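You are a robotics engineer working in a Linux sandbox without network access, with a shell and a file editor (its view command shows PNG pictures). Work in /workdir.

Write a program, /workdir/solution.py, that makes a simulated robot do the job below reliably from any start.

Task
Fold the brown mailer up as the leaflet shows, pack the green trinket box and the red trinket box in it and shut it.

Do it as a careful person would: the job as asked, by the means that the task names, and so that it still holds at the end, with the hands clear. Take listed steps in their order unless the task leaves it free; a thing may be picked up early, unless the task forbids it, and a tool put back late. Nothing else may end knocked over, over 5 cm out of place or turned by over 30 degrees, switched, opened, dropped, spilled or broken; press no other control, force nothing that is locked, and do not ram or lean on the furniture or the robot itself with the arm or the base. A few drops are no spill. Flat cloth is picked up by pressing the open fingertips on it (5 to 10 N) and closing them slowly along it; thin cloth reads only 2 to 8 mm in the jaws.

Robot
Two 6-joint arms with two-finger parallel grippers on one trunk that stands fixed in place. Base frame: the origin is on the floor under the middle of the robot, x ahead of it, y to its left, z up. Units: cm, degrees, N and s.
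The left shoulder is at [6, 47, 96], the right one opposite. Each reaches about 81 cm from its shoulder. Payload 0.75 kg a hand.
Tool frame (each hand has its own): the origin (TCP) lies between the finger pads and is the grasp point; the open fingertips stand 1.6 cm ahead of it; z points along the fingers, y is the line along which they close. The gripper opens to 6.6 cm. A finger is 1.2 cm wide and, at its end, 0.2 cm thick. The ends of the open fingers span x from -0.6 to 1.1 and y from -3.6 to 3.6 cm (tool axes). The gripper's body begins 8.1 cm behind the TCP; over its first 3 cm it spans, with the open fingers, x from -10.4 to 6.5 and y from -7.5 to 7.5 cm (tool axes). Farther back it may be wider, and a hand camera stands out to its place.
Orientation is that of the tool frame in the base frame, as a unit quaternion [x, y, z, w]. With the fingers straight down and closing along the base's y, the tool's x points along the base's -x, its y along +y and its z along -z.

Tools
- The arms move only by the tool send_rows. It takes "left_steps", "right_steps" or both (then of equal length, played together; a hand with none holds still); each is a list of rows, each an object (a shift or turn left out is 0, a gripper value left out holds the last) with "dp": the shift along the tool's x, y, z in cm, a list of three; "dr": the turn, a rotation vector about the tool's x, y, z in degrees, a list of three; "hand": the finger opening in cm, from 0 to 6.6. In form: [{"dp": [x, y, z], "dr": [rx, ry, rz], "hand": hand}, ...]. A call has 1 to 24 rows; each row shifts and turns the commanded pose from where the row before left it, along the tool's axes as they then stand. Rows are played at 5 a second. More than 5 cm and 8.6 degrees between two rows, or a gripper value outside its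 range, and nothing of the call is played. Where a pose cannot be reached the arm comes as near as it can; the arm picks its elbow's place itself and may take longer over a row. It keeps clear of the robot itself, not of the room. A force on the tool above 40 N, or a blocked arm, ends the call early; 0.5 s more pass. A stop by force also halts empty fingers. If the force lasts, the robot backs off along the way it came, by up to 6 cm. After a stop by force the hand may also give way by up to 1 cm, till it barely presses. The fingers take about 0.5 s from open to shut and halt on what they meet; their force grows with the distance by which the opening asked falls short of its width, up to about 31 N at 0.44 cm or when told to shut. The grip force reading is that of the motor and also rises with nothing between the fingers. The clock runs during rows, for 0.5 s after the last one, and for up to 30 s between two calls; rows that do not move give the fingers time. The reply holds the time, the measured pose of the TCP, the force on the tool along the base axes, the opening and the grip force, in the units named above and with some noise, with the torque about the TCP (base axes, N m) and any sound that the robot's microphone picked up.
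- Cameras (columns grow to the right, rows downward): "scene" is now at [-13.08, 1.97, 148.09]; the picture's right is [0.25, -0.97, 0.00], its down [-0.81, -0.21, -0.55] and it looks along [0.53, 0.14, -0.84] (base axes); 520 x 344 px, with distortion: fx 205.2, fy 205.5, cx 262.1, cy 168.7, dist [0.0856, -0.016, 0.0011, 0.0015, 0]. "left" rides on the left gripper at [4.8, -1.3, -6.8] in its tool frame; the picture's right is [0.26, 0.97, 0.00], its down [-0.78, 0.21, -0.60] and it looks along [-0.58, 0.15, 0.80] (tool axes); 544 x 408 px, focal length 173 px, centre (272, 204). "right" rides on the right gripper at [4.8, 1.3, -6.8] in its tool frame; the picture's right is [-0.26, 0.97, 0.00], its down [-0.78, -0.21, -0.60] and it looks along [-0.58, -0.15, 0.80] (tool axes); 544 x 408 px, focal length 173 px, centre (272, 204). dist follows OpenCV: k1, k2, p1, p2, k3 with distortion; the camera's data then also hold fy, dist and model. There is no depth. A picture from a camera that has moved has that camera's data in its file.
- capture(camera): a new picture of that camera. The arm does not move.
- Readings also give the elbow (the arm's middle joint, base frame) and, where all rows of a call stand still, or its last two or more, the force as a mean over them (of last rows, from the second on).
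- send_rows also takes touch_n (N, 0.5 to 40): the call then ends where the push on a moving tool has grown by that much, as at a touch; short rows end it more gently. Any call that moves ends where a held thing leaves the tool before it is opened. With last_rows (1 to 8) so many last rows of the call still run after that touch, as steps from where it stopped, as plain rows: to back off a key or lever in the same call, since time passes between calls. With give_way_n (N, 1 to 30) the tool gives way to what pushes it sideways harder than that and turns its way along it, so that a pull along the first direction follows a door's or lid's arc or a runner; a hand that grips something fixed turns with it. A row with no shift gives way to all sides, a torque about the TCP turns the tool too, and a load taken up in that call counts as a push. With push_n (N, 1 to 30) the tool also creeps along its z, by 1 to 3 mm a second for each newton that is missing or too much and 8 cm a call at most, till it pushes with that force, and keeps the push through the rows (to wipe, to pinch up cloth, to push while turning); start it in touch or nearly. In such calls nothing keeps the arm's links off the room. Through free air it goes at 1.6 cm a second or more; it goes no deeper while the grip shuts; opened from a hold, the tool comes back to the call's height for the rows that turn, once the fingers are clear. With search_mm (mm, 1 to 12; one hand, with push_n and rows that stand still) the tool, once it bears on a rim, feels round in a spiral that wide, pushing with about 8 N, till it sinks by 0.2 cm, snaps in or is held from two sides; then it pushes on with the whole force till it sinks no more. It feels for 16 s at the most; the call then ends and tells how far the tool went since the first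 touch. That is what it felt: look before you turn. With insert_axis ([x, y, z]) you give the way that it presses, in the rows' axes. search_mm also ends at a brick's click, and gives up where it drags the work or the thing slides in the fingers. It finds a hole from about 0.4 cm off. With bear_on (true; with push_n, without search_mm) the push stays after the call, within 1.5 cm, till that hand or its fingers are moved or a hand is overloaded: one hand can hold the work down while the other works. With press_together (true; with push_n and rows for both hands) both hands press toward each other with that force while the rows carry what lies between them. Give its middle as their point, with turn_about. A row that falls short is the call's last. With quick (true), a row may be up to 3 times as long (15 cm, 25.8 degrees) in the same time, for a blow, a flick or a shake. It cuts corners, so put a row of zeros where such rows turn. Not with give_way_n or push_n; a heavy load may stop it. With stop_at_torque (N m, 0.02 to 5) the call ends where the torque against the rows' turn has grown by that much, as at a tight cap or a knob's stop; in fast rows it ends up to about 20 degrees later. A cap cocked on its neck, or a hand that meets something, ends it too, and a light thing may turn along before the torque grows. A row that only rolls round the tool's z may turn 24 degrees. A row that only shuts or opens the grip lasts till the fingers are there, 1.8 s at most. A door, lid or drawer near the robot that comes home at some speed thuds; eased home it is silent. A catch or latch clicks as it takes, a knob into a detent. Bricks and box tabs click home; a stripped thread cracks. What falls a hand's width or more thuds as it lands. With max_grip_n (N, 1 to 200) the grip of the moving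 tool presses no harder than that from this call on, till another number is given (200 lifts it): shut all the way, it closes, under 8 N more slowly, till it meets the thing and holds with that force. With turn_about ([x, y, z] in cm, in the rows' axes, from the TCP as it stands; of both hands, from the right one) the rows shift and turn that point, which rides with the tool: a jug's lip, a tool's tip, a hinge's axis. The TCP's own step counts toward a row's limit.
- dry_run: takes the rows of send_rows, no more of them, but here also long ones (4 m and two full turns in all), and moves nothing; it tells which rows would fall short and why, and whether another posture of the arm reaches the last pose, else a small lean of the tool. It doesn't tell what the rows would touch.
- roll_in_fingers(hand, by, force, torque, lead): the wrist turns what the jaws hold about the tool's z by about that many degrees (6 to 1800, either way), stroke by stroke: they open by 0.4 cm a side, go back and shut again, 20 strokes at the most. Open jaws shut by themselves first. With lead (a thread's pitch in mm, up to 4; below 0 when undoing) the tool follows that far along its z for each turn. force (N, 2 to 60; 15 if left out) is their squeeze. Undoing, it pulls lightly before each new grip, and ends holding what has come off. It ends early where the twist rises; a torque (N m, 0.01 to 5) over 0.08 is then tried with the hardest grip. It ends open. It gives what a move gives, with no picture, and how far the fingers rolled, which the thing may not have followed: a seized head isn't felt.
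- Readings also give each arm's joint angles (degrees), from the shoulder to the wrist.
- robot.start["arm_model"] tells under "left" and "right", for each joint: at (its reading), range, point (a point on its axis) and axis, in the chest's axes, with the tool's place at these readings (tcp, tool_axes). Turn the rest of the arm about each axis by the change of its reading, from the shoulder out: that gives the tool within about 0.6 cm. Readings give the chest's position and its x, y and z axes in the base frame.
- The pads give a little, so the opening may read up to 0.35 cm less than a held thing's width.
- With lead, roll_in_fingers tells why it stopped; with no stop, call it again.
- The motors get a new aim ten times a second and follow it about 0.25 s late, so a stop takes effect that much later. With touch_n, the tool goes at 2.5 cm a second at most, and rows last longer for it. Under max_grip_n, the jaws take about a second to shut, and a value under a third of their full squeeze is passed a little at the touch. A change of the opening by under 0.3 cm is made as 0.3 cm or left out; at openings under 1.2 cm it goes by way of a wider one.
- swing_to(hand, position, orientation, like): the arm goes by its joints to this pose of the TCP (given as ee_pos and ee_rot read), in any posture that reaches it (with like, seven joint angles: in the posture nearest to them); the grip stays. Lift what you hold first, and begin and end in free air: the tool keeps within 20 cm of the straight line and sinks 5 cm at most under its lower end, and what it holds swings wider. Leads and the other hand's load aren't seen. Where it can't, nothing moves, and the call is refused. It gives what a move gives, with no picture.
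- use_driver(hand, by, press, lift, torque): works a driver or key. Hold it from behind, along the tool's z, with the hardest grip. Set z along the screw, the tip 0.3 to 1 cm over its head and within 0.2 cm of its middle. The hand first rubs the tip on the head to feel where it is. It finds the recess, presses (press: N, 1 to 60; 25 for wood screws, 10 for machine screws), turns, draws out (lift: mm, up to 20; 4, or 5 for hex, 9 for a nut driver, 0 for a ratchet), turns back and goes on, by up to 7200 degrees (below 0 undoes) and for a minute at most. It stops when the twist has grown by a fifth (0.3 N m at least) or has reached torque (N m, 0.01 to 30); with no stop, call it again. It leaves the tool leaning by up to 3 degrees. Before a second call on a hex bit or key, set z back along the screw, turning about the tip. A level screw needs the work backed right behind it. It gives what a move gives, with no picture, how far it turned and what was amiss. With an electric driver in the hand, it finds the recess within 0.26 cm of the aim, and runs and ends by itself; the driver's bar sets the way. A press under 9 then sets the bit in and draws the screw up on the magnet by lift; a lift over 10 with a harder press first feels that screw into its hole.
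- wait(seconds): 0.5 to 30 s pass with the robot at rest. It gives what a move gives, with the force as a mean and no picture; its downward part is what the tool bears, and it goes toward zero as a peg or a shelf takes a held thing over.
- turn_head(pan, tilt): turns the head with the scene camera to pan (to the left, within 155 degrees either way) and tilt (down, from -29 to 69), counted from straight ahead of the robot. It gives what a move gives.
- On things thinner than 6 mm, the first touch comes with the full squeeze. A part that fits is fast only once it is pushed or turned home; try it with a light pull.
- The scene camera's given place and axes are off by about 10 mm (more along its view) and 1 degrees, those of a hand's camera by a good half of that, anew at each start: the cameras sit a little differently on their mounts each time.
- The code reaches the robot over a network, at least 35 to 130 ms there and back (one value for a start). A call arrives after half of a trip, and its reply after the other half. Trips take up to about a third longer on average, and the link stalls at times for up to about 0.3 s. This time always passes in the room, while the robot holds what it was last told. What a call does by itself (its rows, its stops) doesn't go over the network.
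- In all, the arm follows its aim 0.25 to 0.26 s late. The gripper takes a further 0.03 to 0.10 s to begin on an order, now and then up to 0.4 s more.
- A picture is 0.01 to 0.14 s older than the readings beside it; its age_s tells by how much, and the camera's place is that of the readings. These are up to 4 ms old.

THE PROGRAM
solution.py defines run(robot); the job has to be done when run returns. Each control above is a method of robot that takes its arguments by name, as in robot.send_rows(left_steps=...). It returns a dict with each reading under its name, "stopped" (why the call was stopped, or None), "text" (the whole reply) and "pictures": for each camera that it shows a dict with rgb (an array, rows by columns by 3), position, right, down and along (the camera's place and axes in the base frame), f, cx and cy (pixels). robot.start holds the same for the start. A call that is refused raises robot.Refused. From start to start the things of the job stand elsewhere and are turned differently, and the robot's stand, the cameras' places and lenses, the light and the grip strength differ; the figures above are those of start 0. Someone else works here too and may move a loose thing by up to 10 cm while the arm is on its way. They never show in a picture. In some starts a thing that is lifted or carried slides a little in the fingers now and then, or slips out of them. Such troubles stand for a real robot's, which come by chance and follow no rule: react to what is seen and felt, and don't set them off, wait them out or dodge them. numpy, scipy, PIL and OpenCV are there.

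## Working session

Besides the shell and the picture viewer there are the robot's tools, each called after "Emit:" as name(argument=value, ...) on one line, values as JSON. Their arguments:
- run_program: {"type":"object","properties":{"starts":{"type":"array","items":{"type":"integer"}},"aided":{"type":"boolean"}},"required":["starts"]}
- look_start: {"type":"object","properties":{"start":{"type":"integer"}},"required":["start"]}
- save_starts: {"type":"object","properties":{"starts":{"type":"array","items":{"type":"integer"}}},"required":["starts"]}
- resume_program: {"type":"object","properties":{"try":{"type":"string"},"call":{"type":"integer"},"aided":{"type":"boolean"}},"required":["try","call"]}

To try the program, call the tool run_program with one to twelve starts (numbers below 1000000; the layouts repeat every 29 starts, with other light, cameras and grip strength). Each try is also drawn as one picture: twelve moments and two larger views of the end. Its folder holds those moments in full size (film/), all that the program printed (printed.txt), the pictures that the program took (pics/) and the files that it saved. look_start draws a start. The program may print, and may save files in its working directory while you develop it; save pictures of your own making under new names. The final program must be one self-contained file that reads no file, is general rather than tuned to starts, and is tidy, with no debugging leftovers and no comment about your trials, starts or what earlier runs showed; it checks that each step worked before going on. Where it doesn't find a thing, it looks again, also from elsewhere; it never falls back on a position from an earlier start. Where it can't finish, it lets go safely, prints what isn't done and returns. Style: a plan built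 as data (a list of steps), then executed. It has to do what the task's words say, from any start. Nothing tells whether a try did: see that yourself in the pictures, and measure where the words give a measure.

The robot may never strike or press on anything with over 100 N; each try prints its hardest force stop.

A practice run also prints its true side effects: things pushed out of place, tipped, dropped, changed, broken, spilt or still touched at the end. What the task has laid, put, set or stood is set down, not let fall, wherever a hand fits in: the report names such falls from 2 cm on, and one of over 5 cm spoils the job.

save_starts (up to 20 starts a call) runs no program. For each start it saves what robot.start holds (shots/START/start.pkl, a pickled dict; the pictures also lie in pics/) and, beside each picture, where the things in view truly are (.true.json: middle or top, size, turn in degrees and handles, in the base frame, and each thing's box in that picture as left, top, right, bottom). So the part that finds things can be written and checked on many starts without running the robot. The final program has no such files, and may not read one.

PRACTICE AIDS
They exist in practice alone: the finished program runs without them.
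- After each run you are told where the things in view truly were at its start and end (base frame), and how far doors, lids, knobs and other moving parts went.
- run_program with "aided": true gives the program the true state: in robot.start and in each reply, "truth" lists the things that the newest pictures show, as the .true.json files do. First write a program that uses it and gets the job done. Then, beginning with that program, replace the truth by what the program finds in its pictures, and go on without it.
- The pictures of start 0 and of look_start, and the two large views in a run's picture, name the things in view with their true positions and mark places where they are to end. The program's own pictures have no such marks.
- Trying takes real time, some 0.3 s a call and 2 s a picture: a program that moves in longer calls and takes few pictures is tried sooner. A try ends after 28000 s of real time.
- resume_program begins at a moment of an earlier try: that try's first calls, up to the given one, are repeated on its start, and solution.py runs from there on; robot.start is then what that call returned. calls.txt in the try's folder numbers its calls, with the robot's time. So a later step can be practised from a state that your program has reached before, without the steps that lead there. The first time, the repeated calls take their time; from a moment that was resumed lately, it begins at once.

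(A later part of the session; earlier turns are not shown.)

```bash
cd /workdir/dev; cat base.py kin.py model.py
```

```text
import functools
import math
import numpy as np
import cv2
from scipy.spatial.distance import cdist
from scipy.spatial.transform import Rotation as Rot

def unit(v):
    v = np.asarray(v, float); return v / np.linalg.norm(v)
def frame(z, y=None, x=None):
    z = unit(z)
    if y is not None:
        y = unit(np.asarray(y, float) - z * np.dot(y, z)); x = np.cross(y, z)
    else:
        x = unit(np.asarray(x, float) - z * np.dot(x, z)); y = np.cross(z, x)
    return np.column_stack([x, y, z])
def rv(R): return np.degrees(cv2.Rodrigues(np.ascontiguousarray(R))[0].ravel()) if 0 < np.trace(R) < 2.999 else Rot.from_matrix(R).as_rotvec(degrees=True)
def rot(v): return cv2.Rodrigues(np.radians(np.asarray(v, float)))[0]
def Rz(a): return rot([0, 0, a])
def ortho(M):
    u, _, vt = np.linalg.svd(M); return u @ vt
def sind(a): return math.sin(math.radians(a))
def cosd(a): return math.cos(math.radians(a))
UP = np.array([0, 0, 1.0])
CAM_R = {'left': ortho(np.array([[0.26, 0.97, 0], [-0.78, 0.21, -0.6], [-0.58, 0.15, 0.8]]).T),
         'right': ortho(np.array([[-0.26, 0.97, 0], [-0.78, -0.21, -0.6], [-0.58, -0.15, 0.8]]).T)}
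CAM_P = {'left': np.array([4.8, -1.3, -6.8]), 'right': np.array([4.8, 1.3, -6.8])}
SH = {'left': np.array([6, 47, 96.]), 'right': np.array([6, -47, 96.])}

SIGN = {'left': -1.0, 'right': 1.0}
R_TOOL = np.array([[0, 0, 1.], [0, 1, 0], [-1, 0, 0]])
UPPER, BEND, FORE, HAND = 30.594, 11.31, 30.0, 19.97
def _r(ax, a):
    c, s = math.cos(math.radians(a)), math.sin(math.radians(a))
    if ax == 0: return np.array([[1, 0, 0], [0, c, -s], [0, s, c]])
    if ax == 1: return np.array([[c, 0, s], [0, 1, 0], [-s, 0, c]])
    return np.array([[c, -s, 0], [s, c, 0], [0, 0, 1]])
def chain(h, q):
    s = SIGN[h]; A = _r(2, s * q[0]); B = A @ _r(1, q[1] + BEND); C = A @ _r(1, q[1] + q[2] - 90)
    D = C @ _r(0, s * q[3]); E = D @ _r(1, q[4]); F = E @ _r(0, s * q[5])
    el = SH[h] + UPPER * B[:, 2]; wr = el + FORE * C[:, 0]; p = wr + HAND * E[:, 0]
    axes = np.array([s * A[:, 2], A[:, 1], A[:, 1], s * C[:, 0], D[:, 1], s * E[:, 0]])
    return p, F @ R_TOOL, axes, np.array([SH[h], SH[h], el, wr, wr, wr])
def ik(h, p, R):
    s = SIGN[h]; w = np.asarray(p) - HAND * R[:, 2] - SH[h]; r = math.hypot(w[0], w[1]); d = math.hypot(r, w[2])
    c = (d * d - UPPER ** 2 - FORE ** 2) / (2 * UPPER * FORE)
    if abs(c) > 1: return None
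    e = math.acos(c); a = math.atan2(r, w[2]) - math.atan2(FORE * math.sin(e), UPPER + FORE * math.cos(e))
    head = math.degrees(math.atan2(w[1], w[0])); q1 = math.degrees(a) - BEND; q2 = math.degrees(e) + BEND
    W = (_r(2, head) @ _r(1, q1 + q2 - 90)).T @ R @ R_TOOL.T
    return np.array([s * head, q1, q2, s * math.degrees(math.atan2(W[1, 0], -W[2, 0])), math.degrees(math.acos(max(-1, min(1, W[0, 0])))), s * math.degrees(math.atan2(W[0, 1], W[0, 2]))])
def joints(rep, h):
    j = rep[h + '_joint angles']; return np.array(j[:2] + j[3:], float)

TABLE_Z, THICK = 74.0, 0.28
def _arc(cx, cy, r, a0, a1, n):
    return [(cx + r * math.cos(a), cy + r * math.sin(a)) for a in np.radians(np.linspace(a0, a1, n))]
def _sym(half):
    return half + [(-x, y) for x, y in half[::-1]]
def _panels():
    P = {'floor': (None, None, None, _sym([(8.33, -5.65), (8.33, 5.65)])),
         'F': ('floor', (0, -5.65), (-1, 0), _sym(_arc(0, -10.97, 1.0, 80, 0, 4) + [(8.05, -10.97), (8.05, -5.65)])),
         'B': ('floor', (0, 5.65), (1, 0), _sym([(8.05, 5.65), (8.05, 10.94)])),
         'L': ('B', (0, 10.94), (1, 0), _sym([(7.22, 10.94), (7.22, 21.91)])),
         'T': ('L', (0, 21.91), (1, 0), _sym([(6.72, 21.91)] + _arc(4.85, 24.83, 1.87, 0, 90, 5)))}
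    ear = [(8.0, 5.98), (12.9, 5.98), (13.35, 6.4), (13.35, 9.2), (10.8, 10.6), (8.0, 10.75)]
    tab = [(19.57, 1.9), (19.9, 2.05), (19.9, 3.8), (19.57, 3.95), (19.57, 5.08), (14.3, 5.35)]
    for side, s in (('l', -1), ('r', 1)):
        for name, parent, x, poly in (
                ('fe', 'F', 8.0, [(x, -y) for x, y in ear[::-1]]), ('be', 'B', 8.0, ear),
                ('o', 'floor', 8.33, [(8.33, -5.65), (9.0, -5.8), (13.63, -5.8), (13.63, 5.8), (9.0, 5.8), (8.33, 5.65)]),
                ('t', side + 'o', 13.63, [(13.63, -5.35), (14.3, -5.35), (14.3, 5.35), (13.63, 5.35)]),
                ('i', side + 't', 14.3, [(x, -y) for x, y in tab[::-1]] + tab),
                ('w', 'L', 7.2, [(7.2, 11.2), (8.3, 11.65), (9.5, 12.6), (10.5, 14.0), (11.6, 15.9), (11.6, 19.85), (7.2, 21.3)])):
            P[side + name] = (parent, (s * x, 0), (0, -s), [(s * u, v) for u, v in poly][::s])
    return P
PANELS = _panels()
NAMES = list(PANELS)
IDX = {n: i for i, n in enumerate(NAMES)}
SLOTS = [[(sx * x, sy * y) for x, y in ((7.47, 1.8), (7.47, 4.2), (7.95, 4.2), (7.95, 1.8))][::sx * sy] for sx in (1, -1) for sy in (1, -1)]
LINEAGE = np.zeros((len(NAMES), len(NAMES)), bool)
for _n in NAMES[1:]:
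    LINEAGE[IDX[_n]] = LINEAGE[IDX[PANELS[_n][0]]]; LINEAGE[IDX[_n], IDX[_n]] = True
def _rim(step=0.45):
    pts, out, owner = [], [], []
    for k, poly in [(IDX[n], PANELS[n][3]) for n in NAMES] + [(0, s) for s in SLOTS]:
        for a, b in zip(np.array(poly), np.roll(poly, -1, 0)):
            L = np.linalg.norm(b - a); n = int(L / step)
            for i in range(n if L > 0.5 else 0):
                pts.append(a + (b - a) * (i + 0.5) / n); out.append([(b - a)[1] / L, -(b - a)[0] / L]); owner.append(k)
    pts, out, n = np.array(pts), np.array(out), len(pts)
    face = np.repeat([1.0, -1.0], n)
    return np.c_[np.tile(pts, (2, 1)), face * THICK / 2], np.c_[np.tile(out, (2, 1)), 0 * face], face, np.tile(owner, 2)
RIM, RIM_OUT, RIM_FACE, RIM_OWNER = _rim()
LABELS = np.full((840, 840), -1, np.int16)
for _k, _poly in [(IDX[n], PANELS[n][3]) for n in NAMES] + [(-1, s) for s in SLOTS]:
    cv2.fillPoly(LABELS, [np.round((np.array(_poly) + [21, 13]) * 20 * 16).astype(np.int32)], _k, shift=4)

class Mailer:
    """Place of the floor panel and the angle of each crease (0 is flat)."""
    def __init__(s, pos, R, ang=None):
        s.pos = np.array(pos, float); s.R = np.array(R, float); s.ang = np.zeros(len(NAMES)) if ang is None else np.array(ang, float)
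    def copy(s, **ang):
        m = Mailer(s.pos, s.R, s.ang)
        for n, a in ang.items(): m[n] = a
        return m
    def __getitem__(s, n): return s.ang[IDX[n]]
    def __setitem__(s, n, a): s.ang[IDX[n]] = a
    @property
    def yaw(s): return math.degrees(math.atan2(s.R[1, 0], s.R[0, 0]))
    def frames(s):
        n = len(NAMES); R = np.zeros((n, 3, 3)); t = np.zeros((n, 3)); ax = np.zeros((n, 3)); pv = np.zeros((n, 3))
        R[0], t[0] = s.R, s.pos
        for k in range(1, n):
            parent, p, a, _ = PANELS[NAMES[k]]; j = IDX[parent]; p = np.array([*p, 0.0]); a = np.array([*a, 0.0])
            R[k] = R[j] @ (_r(0, a[0] * s.ang[k]) if a[0] else _r(1, a[1] * s.ang[k]))
            pv[k] = R[j] @ p + t[j]; t[k] = pv[k] - R[k] @ p; ax[k] = R[j] @ a
        return R, t, ax, pv
    def at(s, name, x, y, z=0.0):
        R, t, _, _ = s.frames(); return R[IDX[name]] @ [x, y, z] + t[IDX[name]]
    def __str__(s):
        return ' '.join('%s=%.0f' % (n, s[n]) for n in NAMES[1:] if abs(s[n]) > 1.5) + ' | %s %.1f' % (s.pos, s.yaw)

def cast(frames, eye, rays):
    """Depth and number of the first panel that each ray meets."""
    R, t = frames[:2]; o = np.einsum('kji,kj->ki', R, eye - t); d = np.einsum('kji,nj->kni', R, rays)
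    z = -o[:, None, 2] / np.where(abs(d[..., 2]) < 1e-9, 1e-9, d[..., 2])
    u = np.clip((o[:, None, :2] + d[..., :2] * z[..., None] + [21, 13]) * 20 + 0.5, 0, 839).astype(int)
    z = np.where((LABELS[u[..., 1], u[..., 0]] == np.arange(len(R))[:, None]) & (z > 0), z, np.inf)
    return z.min(0), z.argmin(0)
```

```bash
cd /workdir/dev; cat vision.py arm.py
```

```text
FINGER = np.array([[1.491, 1.47, -1.5], [0.863, 0.174, 1.516], [0.863, 0, 1.516], [-0.096, 0, 1.491], [-1.675, 0.429, -3.0]])
def sample(img, uv):
    uv = np.asarray(uv, np.float32); flat = uv.reshape(-1, uv.shape[-2], 2) if uv.ndim > 2 else uv[None]
    out = cv2.remap(img, flat[..., 0], flat[..., 1], cv2.INTER_LINEAR, borderMode=cv2.BORDER_REPLICATE)
    return out.reshape(uv.shape[:-1] + img.shape[2:])
def ramp(x, a, b): return np.clip((x - a) / (b - a), 0, 1)
def chroma(rgb):
    g = np.log(cv2.GaussianBlur(rgb.astype(np.float32), (0, 0), 0.7) + 4)
    return np.dstack([g[..., 0] - g[..., 1], g[..., 1] - g[..., 2]])

class View:
    """A picture with the place of its camera."""
    def __init__(s, pic, eye, axes):
        s.rgb = pic['rgb']; s.eye = np.array(eye, float); s.axes = np.array(axes, float)
        s.f = np.array([pic['f'], pic.get('fy', pic['f'])]); s.c = np.array([pic['cx'], pic['cy']]) - 0.5
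        s.dist = pic.get('dist'); s.eye0, s.axes0 = s.eye.copy(), s.axes.copy()
        s.info = np.diag(1 / np.array([1.5] * 3 + [4.0] * 3) ** 2)
        s.img = cv2.GaussianBlur(s.rgb.astype(np.float32), (0, 0), 0.5); s.hidden = np.zeros(s.rgb.shape[:2], np.uint8)
    def project(s, X):
        x = (np.asarray(X) - s.eye) @ s.axes; u = x[..., :2] / np.maximum(x[..., 2:], 0.05)
        if s.dist is not None:
            k1, k2, p1, p2, k3 = s.dist; a, b = u[..., 0], u[..., 1]; r = np.minimum(a * a + b * b, 3.0); k = 1 + r * (k1 + r * (k2 + r * k3))
            u = np.stack([a * k + 2 * p1 * a * b + p2 * (r + 2 * a * a), b * k + p1 * (r + 2 * b * b) + 2 * p2 * a * b], -1)
        return s.c + s.f * u
    def classify(s, tint=(0, 0)):
        c = chroma(s.rgb) - np.array(tint, np.float32); lum = s.img.mean(-1); seen = 1.0 - s.hidden
        card = ramp(c[..., 0], 0.0, 0.1) * ramp(c[..., 1], 0.03, 0.12) * ramp(c[..., 0], 0.7, 0.55) * ramp(lum, 8, 16)
        green = ramp(c[..., 0], -0.1, -0.25) * ramp(c[..., 1], -0.12, -0.04) * ramp(lum, 8, 14)
        pale = ramp(lum, 85, 110) * ramp(c[..., 0], 0.12, 0.05)
        s.kind = (np.dstack([card, np.maximum(green, pale), green]) * seen[..., None]).astype(np.float32)
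    def inside(s, u, margin=4):
        h, w = s.rgb.shape[:2]
        return (u[..., 0] > margin) & (u[..., 0] < w - 1 - margin) & (u[..., 1] > margin) & (u[..., 1] < h - 1 - margin)

def rim_points(frames, ix):
    R, t = frames[:2]; k = RIM_OWNER[ix]
    return np.einsum('nij,nj->ni', R[k], RIM[ix]) + t[k]
def outline(v, frames):
    """The card's visible contour: rim numbers, pixels, outward normals and whether more card lies behind."""
    R = frames[0][RIM_OWNER]; X = rim_points(frames, slice(None)); d = X - v.eye; z = d @ v.axes[:, 2]
    out = np.einsum('nij,nj->ni', R, RIM_OUT); up = R[:, :, 2] * RIM_FACE[:, None]; u = v.project(X)
    ix = np.flatnonzero(((d * out).sum(1) * (d * up).sum(1) < 0) & (z > 1.5) & v.inside(u))
    X, d, z, u, out, up = X[ix], d[ix], z[ix], u[ix], out[ix], up[ix]
    tang = np.cross(up, out); side = np.cross(d, tang); side /= np.linalg.norm(side, axis=1)[:, None] + 1e-9
    side *= np.sign((side * (out + up)).sum(1))[:, None]
    t2 = v.project(X + 0.02 * tang) - u; length = np.linalg.norm(t2, axis=1) + 1e-9; n = np.c_[t2[:, 1], -t2[:, 0]] / length[:, None]
    n *= np.sign((n * (v.project(X + 0.02 * side) - u)).sum(1))[:, None]
    px = (z / v.f[0])[:, None]; rays = np.vstack([d, d + side * px * 2.5])
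    depth, panel = cast(frames, v.eye, rays); m = len(ix); dist = np.linalg.norm(d, axis=1)
    gap = (depth[m:] - 1) * dist; behind = np.isfinite(gap)
    ok = ((depth[:m] - 1) * dist > -0.25) & (gap > 0.7) & (length > 0.04)
    return ix[ok], u[ok], n[ok], behind[ok]
def find_edges(v, frames, reach, inner=True):
    ix, u, n, behind = outline(v, frames)
    if not inner: ix, u, n, behind = ix[~behind], u[~behind], n[~behind], behind[~behind]
    if len(ix) == 0: return ix, u, n, np.zeros(0)
    s = np.arange(-reach - 3, reach + 4.0); P = u[:, None] + n[:, None] * s[:, None]; t = np.c_[-n[:, 1], n[:, 0]][:, None]
    rgb = sum(sample(v.img, P + k * t) for k in (-1.2, 0, 1.2)) / 3; kind = sample(v.kind, P) * v.inside(P, 0)[..., None]
    before = lambda a: (a[:, 1:-5] + a[:, 2:-4]) / 2; after = lambda a: (a[:, 4:-2] + a[:, 5:-1]) / 2
    card, back = kind[..., 0], kind[..., 1]; lum = np.log(rgb.mean(-1) + 6)
    step = abs(after(lum) - before(lum)); both = np.minimum(before(card), after(card))
    score = np.where(behind[:, None], both * step / (step + 0.1), before(card) * after(back))
    score = score * (1 - 0.4 * (s[3:-3] / (reach + 0.5)) ** 2); k = score.argmax(1); i = np.arange(len(k))
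    win = rgb[i[:, None], k[:, None] + np.arange(7)]; dc = win[:, 5:].mean(1) - win[:, :2].mean(1)
    g = np.maximum((np.diff(win, axis=1) * dc[:, None]).sum(-1), 0); g = np.maximum(g - 0.15 * g.max(1, keepdims=True), 0)
    off = s[k + 3] + (g * (np.arange(6) - 2.5)).sum(1) / (g.sum(1) + 1e-6)
    w = np.where(behind, 0.3 * ramp(score[i, k], 0.25, 0.6), ramp(score[i, k], 0.25, 0.6)); ok = w > 0
    return ix[ok], (u + n * off[:, None])[ok], n[ok], w[ok]

def fit(m, views, spread, reaches=(12, 8, 5, 3, 3), move=(1.0, 3.0), lift=(0.02, 0.1), inner=True):
    """Fit the mailer and the cameras' places to the edges in the views. Returns the mailer and its covariance."""
    m0, m = m, m.copy(); n = len(NAMES); size = 5 + n + 6 * len(views); deg = math.pi / 180
    sd = np.r_[move[0], move[0], lift[0], lift[1], lift[1], move[1], [spread.get(k, spread.get('*', 0.01)) for k in NAMES[1:]]]
    for reach in reaches:
        frames = m.frames(); found = [find_edges(v, frames, reach, inner and reach < 9) for v in views]
        for it in range(3):
            frames = m.frames(); H = np.zeros((size, size)); g = np.zeros(size); own = np.arange(5 + n)
            H[own, own] = 1 / sd ** 2; g[own] = np.r_[m.pos - m0.pos, rv(m.R @ m0.R.T), (m.ang - m0.ang)[1:]] / sd ** 2
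            for j, (v, (ix, target, normal, w)) in enumerate(zip(views, found)):
                cam = 5 + n + 6 * j + np.arange(6); H[np.ix_(cam, cam)] += v.info
                g[cam] += v.info @ np.r_[v.eye - v.eye0, rv(v.axes @ v.axes0.T)]
                v.support = 0.0; v.hits = np.zeros(n)
                if len(ix) == 0: continue
                X = rim_points(frames, ix); u = v.project(X); r = ((u - target) * normal).sum(1)
                G = np.stack([((v.project(X + 0.01 * e) - u) * normal).sum(1) * 100 for e in np.eye(3)], 1)
                hinge = (np.cross(X[:, None] - frames[3][None, 1:], G[:, None]) * frames[2][None, 1:]).sum(-1) * LINEAGE[RIM_OWNER[ix], 1:]
                J = np.c_[G, np.cross(X - m.pos, G) * deg, hinge * deg, -G, -np.cross(X - v.eye, G) * deg]
                scale = max(0.8, reach / 3.5); W = w / (1 + (r / scale) ** 2) ** 2 / (1.2 * scale ** 0.5) ** 2
                both = np.r_[own, cam]; H[np.ix_(both, both)] += J.T @ (J * W[:, None]); g[both] += J.T @ (W * r)
                v.hits = np.bincount(RIM_OWNER[ix], w * (abs(r) < 1.2), n); v.support = float(v.hits.sum())
            d = -np.linalg.solve(H, g)
            m.pos += d[:3]; m.R = rot(d[3:6]) @ m.R; m.ang[1:] += d[6:5 + n]
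            for v, e in zip(views, d[5 + n:].reshape(-1, 6)):
                v.eye = v.eye + e[:3]; v.axes = rot(e[3:]) @ v.axes
    return m, np.linalg.inv(H)

TIP = np.array([0.38, 0, 1.51])
STIFF = np.radians([75, 275, 235, 52, 190, 25])
class Trouble(Exception):
    pass
def jacobian(h, q, point=None):
    p, R, ax, pt = chain(h, q); p = p + R @ TIP if point is None else point
    return np.vstack([np.cross(ax, p - pt).T * math.pi / 180, ax.T])

def wrench(force=None, at=(0, 0, 0), moment=0.0):
    """Force and moment about the point between the fingertips, for a force that acts that far from it."""
    force = np.zeros(3) if force is None else np.asarray(force, float)
    return force if len(force) == 6 else np.r_[force, np.cross(at, force) + moment]

class Arm:
    """One arm. Its poses are true poses of the point between the fingertips."""
    def __init__(s, h):
        s.h = h; s.shift = np.array([-0.04, 0.025, 0.0]) * 0; s.zero = np.zeros(6); s.base = np.zeros(3); s.tip = TIP.copy(); s.cam_p = CAM_P[h]; s.cam_R = CAM_R[h]
        s.band = np.array([0.28, 0.7, 0.26, 0.2, 0.18, 0.28]); s.planted = False; s.held = None; s.sag = np.zeros(6); s.side = np.zeros(6); s.load = np.zeros(3)
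    def read(s, rep):
        s.raw = np.array(rep[s.h + '_ee_pos'], float), Rot.from_quat(rep[s.h + '_ee_rot']).as_matrix()
        j = joints(rep, s.h); p, R = chain(s.h, j)[:2]; J = jacobian(s.h, j, p)[:3]
        s.q = j + J.T @ np.linalg.solve(J @ J.T + 0.05 * np.eye(3), s.raw[0] - p - s.shift); s.raw = s.raw[0], chain(s.h, s.q)[1]
        s.opening = rep[s.h + '_opening']; s.force = np.array(rep[s.h + '_ft_force'], float); s.moment = 100 * np.array(rep[s.h + '_moment'], float)
    def pose(s, q=None):
        p, R = chain(s.h, (s.q if q is None else q) + s.zero)[:2]; return p + R @ s.tip + s.base, R
    def solve(s, p, R):
        q = ik(s.h, np.asarray(p) - R @ s.tip - s.base, R); return None if q is None else q - s.zero
    def camera(s, q=None):
        p, R = s.pose(q); return p + R @ (s.cam_p - TIP), R @ s.cam_R
    def give(s, q, load):
        return jacobian(s.h, q).T @ (load * np.repeat([180 / math.pi, 1], 3)) / 100 / STIFF
    def aims(s, path, loads):
        """Joint commands that make up for sag and friction and press with the given loads."""
        out, side, last = [], s.side.copy(), s.q
        for q, load in zip(path, loads):
            side = np.clip(side + (q - last) / 0.08, -1, 1) * (not s.planted); last, s.load = q, wrench(load)
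            out.append(q + s.give(q, s.load) + s.sag + s.band * side)
        s.side, s.goal = side, last
        return out

class Rig:
    """The robot, seen as two calibrated arms."""
    def __init__(s, robot):
        s.robot = robot; s.left, s.right = s.arms = Arm('left'), Arm('right'); s.take(robot.start)
        for a in s.arms: s.sync(a)
    def other(s, a): return s.arms[a is s.left]
    def take(s, rep, tag=''):
        if 'left_ee_pos' in rep:
            s.last = rep
            for a in s.arms: a.read(rep)
        record(s, rep, tag)
        return rep
    def sync(s, a):
        a.cmd, a.goal, a.side, a.load = a.raw, a.q.copy(), np.zeros(6), np.zeros(3)
    def swing(s, a, q):
        p, R = chain(a.h, q)[:2]
        s.take(s.robot.swing_to(hand=a.h, position=p.tolist(), orientation=Rot.from_matrix(R).as_quat().tolist(), like=[q[0], q[1], 0, *q[2:]]))
        s.sync(a); a.cmd, a.goal = (p, R), np.array(q, float)
    def play(s, plans, **options):
        """plans: {arm: [(joints, opening or None, load)]}, one entry for each row."""
        n = max(len(p) for p in plans.values())
        plans = {a: p + [(p[-1][0], None, p[-1][2])] * (n - len(p)) for a, p in plans.items()}
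        aims = {a: [chain(a.h, q)[:2] for q in a.aims([r[0] for r in p], [r[2] for r in p])] for a, p in plans.items()}
        script = []
        for i in range(n):
            gaps = {a: (aims[a][i][0] - a.cmd[0], rv(aims[a][i][1] @ a.cmd[1].T)) for a in plans}
            parts = math.ceil(max(max(np.linalg.norm(d) / 4.9, np.linalg.norm(w) / 8.4, 0.1) for d, w in gaps.values()))
            for _ in range(parts):
                script.append({})
                for a, (d, w) in gaps.items():
                    pos, R = a.cmd; a.cmd = pos + d / parts, rot(w / parts) @ R
                    script[-1][a] = row = {'dp': (R.T @ d / parts).tolist(), 'dr': (R.T @ w / parts).tolist()}
                    if plans[a][i][1] is not None: row['hand'] = float(np.clip(plans[a][i][1], 0, 6.6))
            for a in plans: a.cmd = aims[a][i]
        for i in range(0, len(script), 24):
            steps = {a.h + '_steps': [row[a] for row in script[i:i + 24]] for a in plans}
            rep = s.take(s.robot.send_rows(**steps, **options))
            short = [a for a in plans if any(k.startswith(a.h + ' hand out of reach') for k in rep)]
            if rep['stopped'] or short:
                log('STOP', rep['stopped'], [v for k, v in rep.items() if 'out of reach' in k])
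                for a in s.arms if rep['stopped'] else short: s.sync(a)
                return False
        return True
    def rows(s, a, marks, speed=3.5, turn=6.0, straight=True):
        """Rows through the marks (position, axes[, opening[, load]]), straight or by the joints."""
        out, q0, load0 = [], a.goal, wrench(a.load)
        for mark in marks:
            p, R, opening, load = (*mark, None, None)[:4]; load = wrench(load)
            q1 = a.solve(p, R); p0, R0 = a.pose(q0); w = rv(R @ R0.T)
            if q1 is None: raise Trouble('a pose is out of reach')
            if straight:
                n = max(1, math.ceil(max(np.linalg.norm(p - p0) / speed, np.linalg.norm(w) / turn, np.linalg.norm((load - load0)[:3]) / 4) - 1e-6))
                path = [a.solve(p0 + (p - p0) * t, rot(w * t) @ R0) for t in np.arange(1, n + 1) / n]
                if any(q is None for q in path): raise Trouble('a path is out of reach')
            else:
                path = s.blend(a, q0, q1, speed, turn); n = len(path)
            out += [(q, opening if i == 0 else None, load0 + (load - load0) * (i + 1) / n) for i, q in enumerate(path)]
            q0, load0 = q1, load
        return out
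    def blend(s, a, q0, q1, speed=3.5, turn=6.0):
        poses = [a.pose(q0 + (q1 - q0) * t) for t in np.linspace(0, 1, 9)]
        n = max(1, math.ceil(8 * max(max(np.linalg.norm(u[0] - v[0]) / speed, np.linalg.norm(rv(u[1].T @ v[1])) / turn) for u, v in zip(poses, poses[1:]))))
        return [q0 + (q1 - q0) * (i + 1) / n for i in range(n)]
    def move(s, a, marks, speed=3.5, turn=6.0, straight=True, **options):
        a.planted = False
        return s.play({a: s.rows(a, marks, speed, turn, straight)}, **options)
    def settle(s, a, tol=0.1, tries=4):
        """In free air: bring the tool to its goal, and learn how the arm sags here."""
        for _ in range(tries):
            miss = a.goal - a.q; off = jacobian(a.h, a.q) @ miss
            if np.linalg.norm(off[:3]) < tol and np.linalg.norm(off[3:]) < 1.0: return
            a.sag = a.sag + 0.7 * miss; s.play({a: [(a.goal, None, np.zeros(3))]})
    def press(s, a, load, opening=None, **options):
        """Bear with this load on what the fingers touch now."""
        a.goal, a.planted = a.q.copy(), True
        return s.play({a: s.rows(a, [(*a.pose(), opening, load)])}, **options)
    def grip(s, a, opening, **options):
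        return s.play({a: [(a.goal, opening, a.load), (a.goal, None, a.load)]}, **options)
    def picture(s, name, tag=''):
        return s.take(s.robot.capture(camera=name), tag)['pictures'][name]
    def view(s, a, pic=None, sure=(0.12, 0.25), tag=''):
        v = View(pic or s.picture(a.h, tag), *a.camera()); v.info = np.diag(1 / np.repeat(sure, 3) ** 2); v.arm = a; v.q = a.q.copy()
        v.hidden = finger_mask(a, v, a.opening); v.classify()
        return v

def finger_pixels(h, mount, X, view):
    x = (X - CAM_P[h] - mount[:3]) @ (rot(mount[3:]) @ CAM_R[h]); return view.c + view.f * x[..., :2] / x[..., 2:]
def finger_edges(h, mount, opening, view):
    U, N = [], []
    for side in (1, -1):
        P = (FINGER + [0, opening / 2, 0]) * [1, side, 1]
        for i, t in ((0, np.linspace(0.06, 0.94, 14)), (2, np.linspace(0.25, 0.75, 5)), (3, np.linspace(0.06, 0.94, 18))):
            u = finger_pixels(h, mount, P[i] + (P[i + 1] - P[i]) * t[:, None], view); d = unit(u[-1] - u[0])
            U.append(u); N.append(np.tile(np.array([-d[1], d[0]]) * side, (len(t), 1)))
    return np.vstack(U), np.vstack(N)
def finger_mask(a, view, opening):
    mask = np.zeros(view.rgb.shape[:2], np.uint8)
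    body = np.vstack([FINGER, [[1.5, 0.3, -1.5], [2.3, 0.5, -3.2], [2.3, 2.2, -3.2], [-1.9, 2.2, -4.4], [-1.9, 0.6, -4.4], [2.4, 0.6, -5.8], [2.4, 2.2, -5.8]]])
    for side in (1, -1):
        x = ((body + [0, opening / 2, 0]) * [1, side, 1] - a.cam_p) @ a.cam_R; u = view.c + view.f * x[:, :2] / np.maximum(x[:, 2:], 0.4)
        for part in (u[:6], u[[0, 4, 5, 6, 7, 8, 9, 10, 11]]): cv2.fillConvexPoly(mask, cv2.convexHull(np.round(part).astype(np.int32)), 1)
    return cv2.dilate(mask, np.ones((3, 3), np.uint8))
def find_mount(a, shots):
    """Where the camera sits on the hand, from the fingers' outline. shots: [(opening, view)]."""
    view = shots[0][1]; groups = {}
    for opening, v in shots: groups.setdefault(round(opening), []).append((opening, v.rgb))
    images = [(np.mean([o for o, _ in g]), np.max([im for _, im in g], 0).astype(np.float32).mean(-1)) for g in groups.values()]
    mount, rng = np.zeros(6), np.random.default_rng(0); sd = np.array([0.55, 0.55, 0.6, 0.45, 0.45, 0.45])
    for width, spread, count in ((5, 1.0, 700), (3, 0.3, 250), (1.5, 0.1, 200)):
        soft = [(o, cv2.GaussianBlur(np.log(g + 10), (0, 0), width * 0.7)) for o, g in images]
        def score(x):
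            edges = [(g, *finger_edges(a.h, x, o, view)) for o, g in soft]
            return sum(np.clip(sample(g, U + N * width) - sample(g, U - N * width), -1, 1).sum() for g, U, N in edges)
        best = score(mount)
        for i in range(count):
            x = rng.normal(size=6) * sd * spread if spread == 1 and i < 400 else mount + rng.normal(size=6) * sd * spread * 0.3
            if score(x) > best: best, mount = score(x), x
    for reach in (7, 5, 3, 3):
        found, t = [], np.arange(-reach, reach + 0.01, 0.25)
        for o, g in images:
            U, N = finger_edges(a.h, mount, o, view); line = sample(cv2.GaussianBlur(g, (0, 0), 0.6), U[:, None] + N[:, None] * t[:, None])
            d = line[:, 4:] - line[:, :-4]; top = d.max(1, keepdims=True)
            w = np.maximum(d - 0.6 * top, 0) * (abs(np.arange(d.shape[1]) - d.argmax(1)[:, None]) < 6)
            found.append((o, U + N * ((w * t[2:-2]).sum(1) / (w.sum(1) + 1e-9))[:, None], N, ramp(top[:, 0], 5, 20)))
        miss = lambda x: np.concatenate([((finger_edges(a.h, x, o, view)[0] - T) * N).sum(1) * w for o, T, N, w in found] + [0.3 * x / sd])
        for _ in range(3):
            r = miss(mount); J = np.array([(miss(mount + 1e-3 * e) - r) * 1e3 for e in np.eye(6)]).T
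            w = 1 / (1 + (r * 5 / reach) ** 2); w[-6:] = 1; mount = mount - np.linalg.solve(J.T @ (J * w[:, None]), J.T @ (w * r))
    a.cam_p, a.cam_R = CAM_P[a.h] + mount[:3], rot(mount[3:]) @ CAM_R[a.h]
    log('mount', a.h, mount, np.median(abs(r)))
    return np.median(abs(r)) < 0.6

def calibrate(rig, m, views):
    """Joint offsets of both arms and the flat blank's place, from views of it."""
    n = 12; sd = np.r_[5.0, 5, 10, np.tile([2.0, 1.2, 1.5, 3.5, 3, 2.5] + [0.1] * 3 + [0.06] * 3, 2)]; x = np.zeros(3 + 2 * n); m0 = m.copy()
    def apply(x):
        for a, y in zip(rig.arms, x[3:].reshape(2, n)): a.zero, a.base, a.tip = y[:6], y[6:9], TIP + y[9:]
        return Mailer(m0.pos + [x[0], x[1], 0], Rz(x[2]) @ m0.R)
    for reaches, sure in (((36, 26, 18, 12, 8, 5, 3), (1.5, 4.0)), ((14, 9, 6, 4, 3), (0.7, 1.5)), ((5, 3, 3), (0.7, 1.5))):
        seen = []
        for v in views:
            v.eye0, v.axes0 = v.eye, v.axes = v.arm.camera(v.q); v.info = np.diag(1 / np.repeat(sure, 3) ** 2)
            C = fit(m, [v], {}, reaches, (1e-3, 1e-3), (1e-3, 1e-3), False)[1][-6:, -6:]
            if v.support > 30: seen.append((v, (v.eye - m.pos) @ m.R, m.R.T @ v.axes, np.linalg.cholesky(np.linalg.inv(4 * C + np.diag(np.repeat([0.05, 0.1], 3) ** 2))).T))
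        def miss(x):
            mm = apply(x); out = []
            for v, eye, axes, W in seen:
                e, A = v.arm.camera(v.q); out.append(W @ np.r_[e - mm.pos - mm.R @ eye, rv(A @ (mm.R @ axes).T)])
            return np.array(out).reshape(-1, 6)
        for it in range(8):
            r = miss(x); J = np.array([(miss(x + 1e-2 * e) - r).ravel() * 100 for e in np.eye(len(x))]).T
            size = np.linalg.norm(r, axis=1); w = np.repeat(1 / (1 + (size / max(3.0, 1.5 * np.median(size))) ** 2) ** 2, 6)
            x = x - np.linalg.solve(J.T @ (J * w[:, None]) + np.diag(1 / sd ** 2), J.T @ (w * r.ravel()) + x / sd ** 2)
        m = apply(x); log('cal', size.round(1), [int(v.support) for v in views])
    log('cal', m, x[3:15], x[15:])
    return m, [sum(v.arm is a and e < 5 for (v, *_), e in zip(seen, size)) for a in rig.arms]
```

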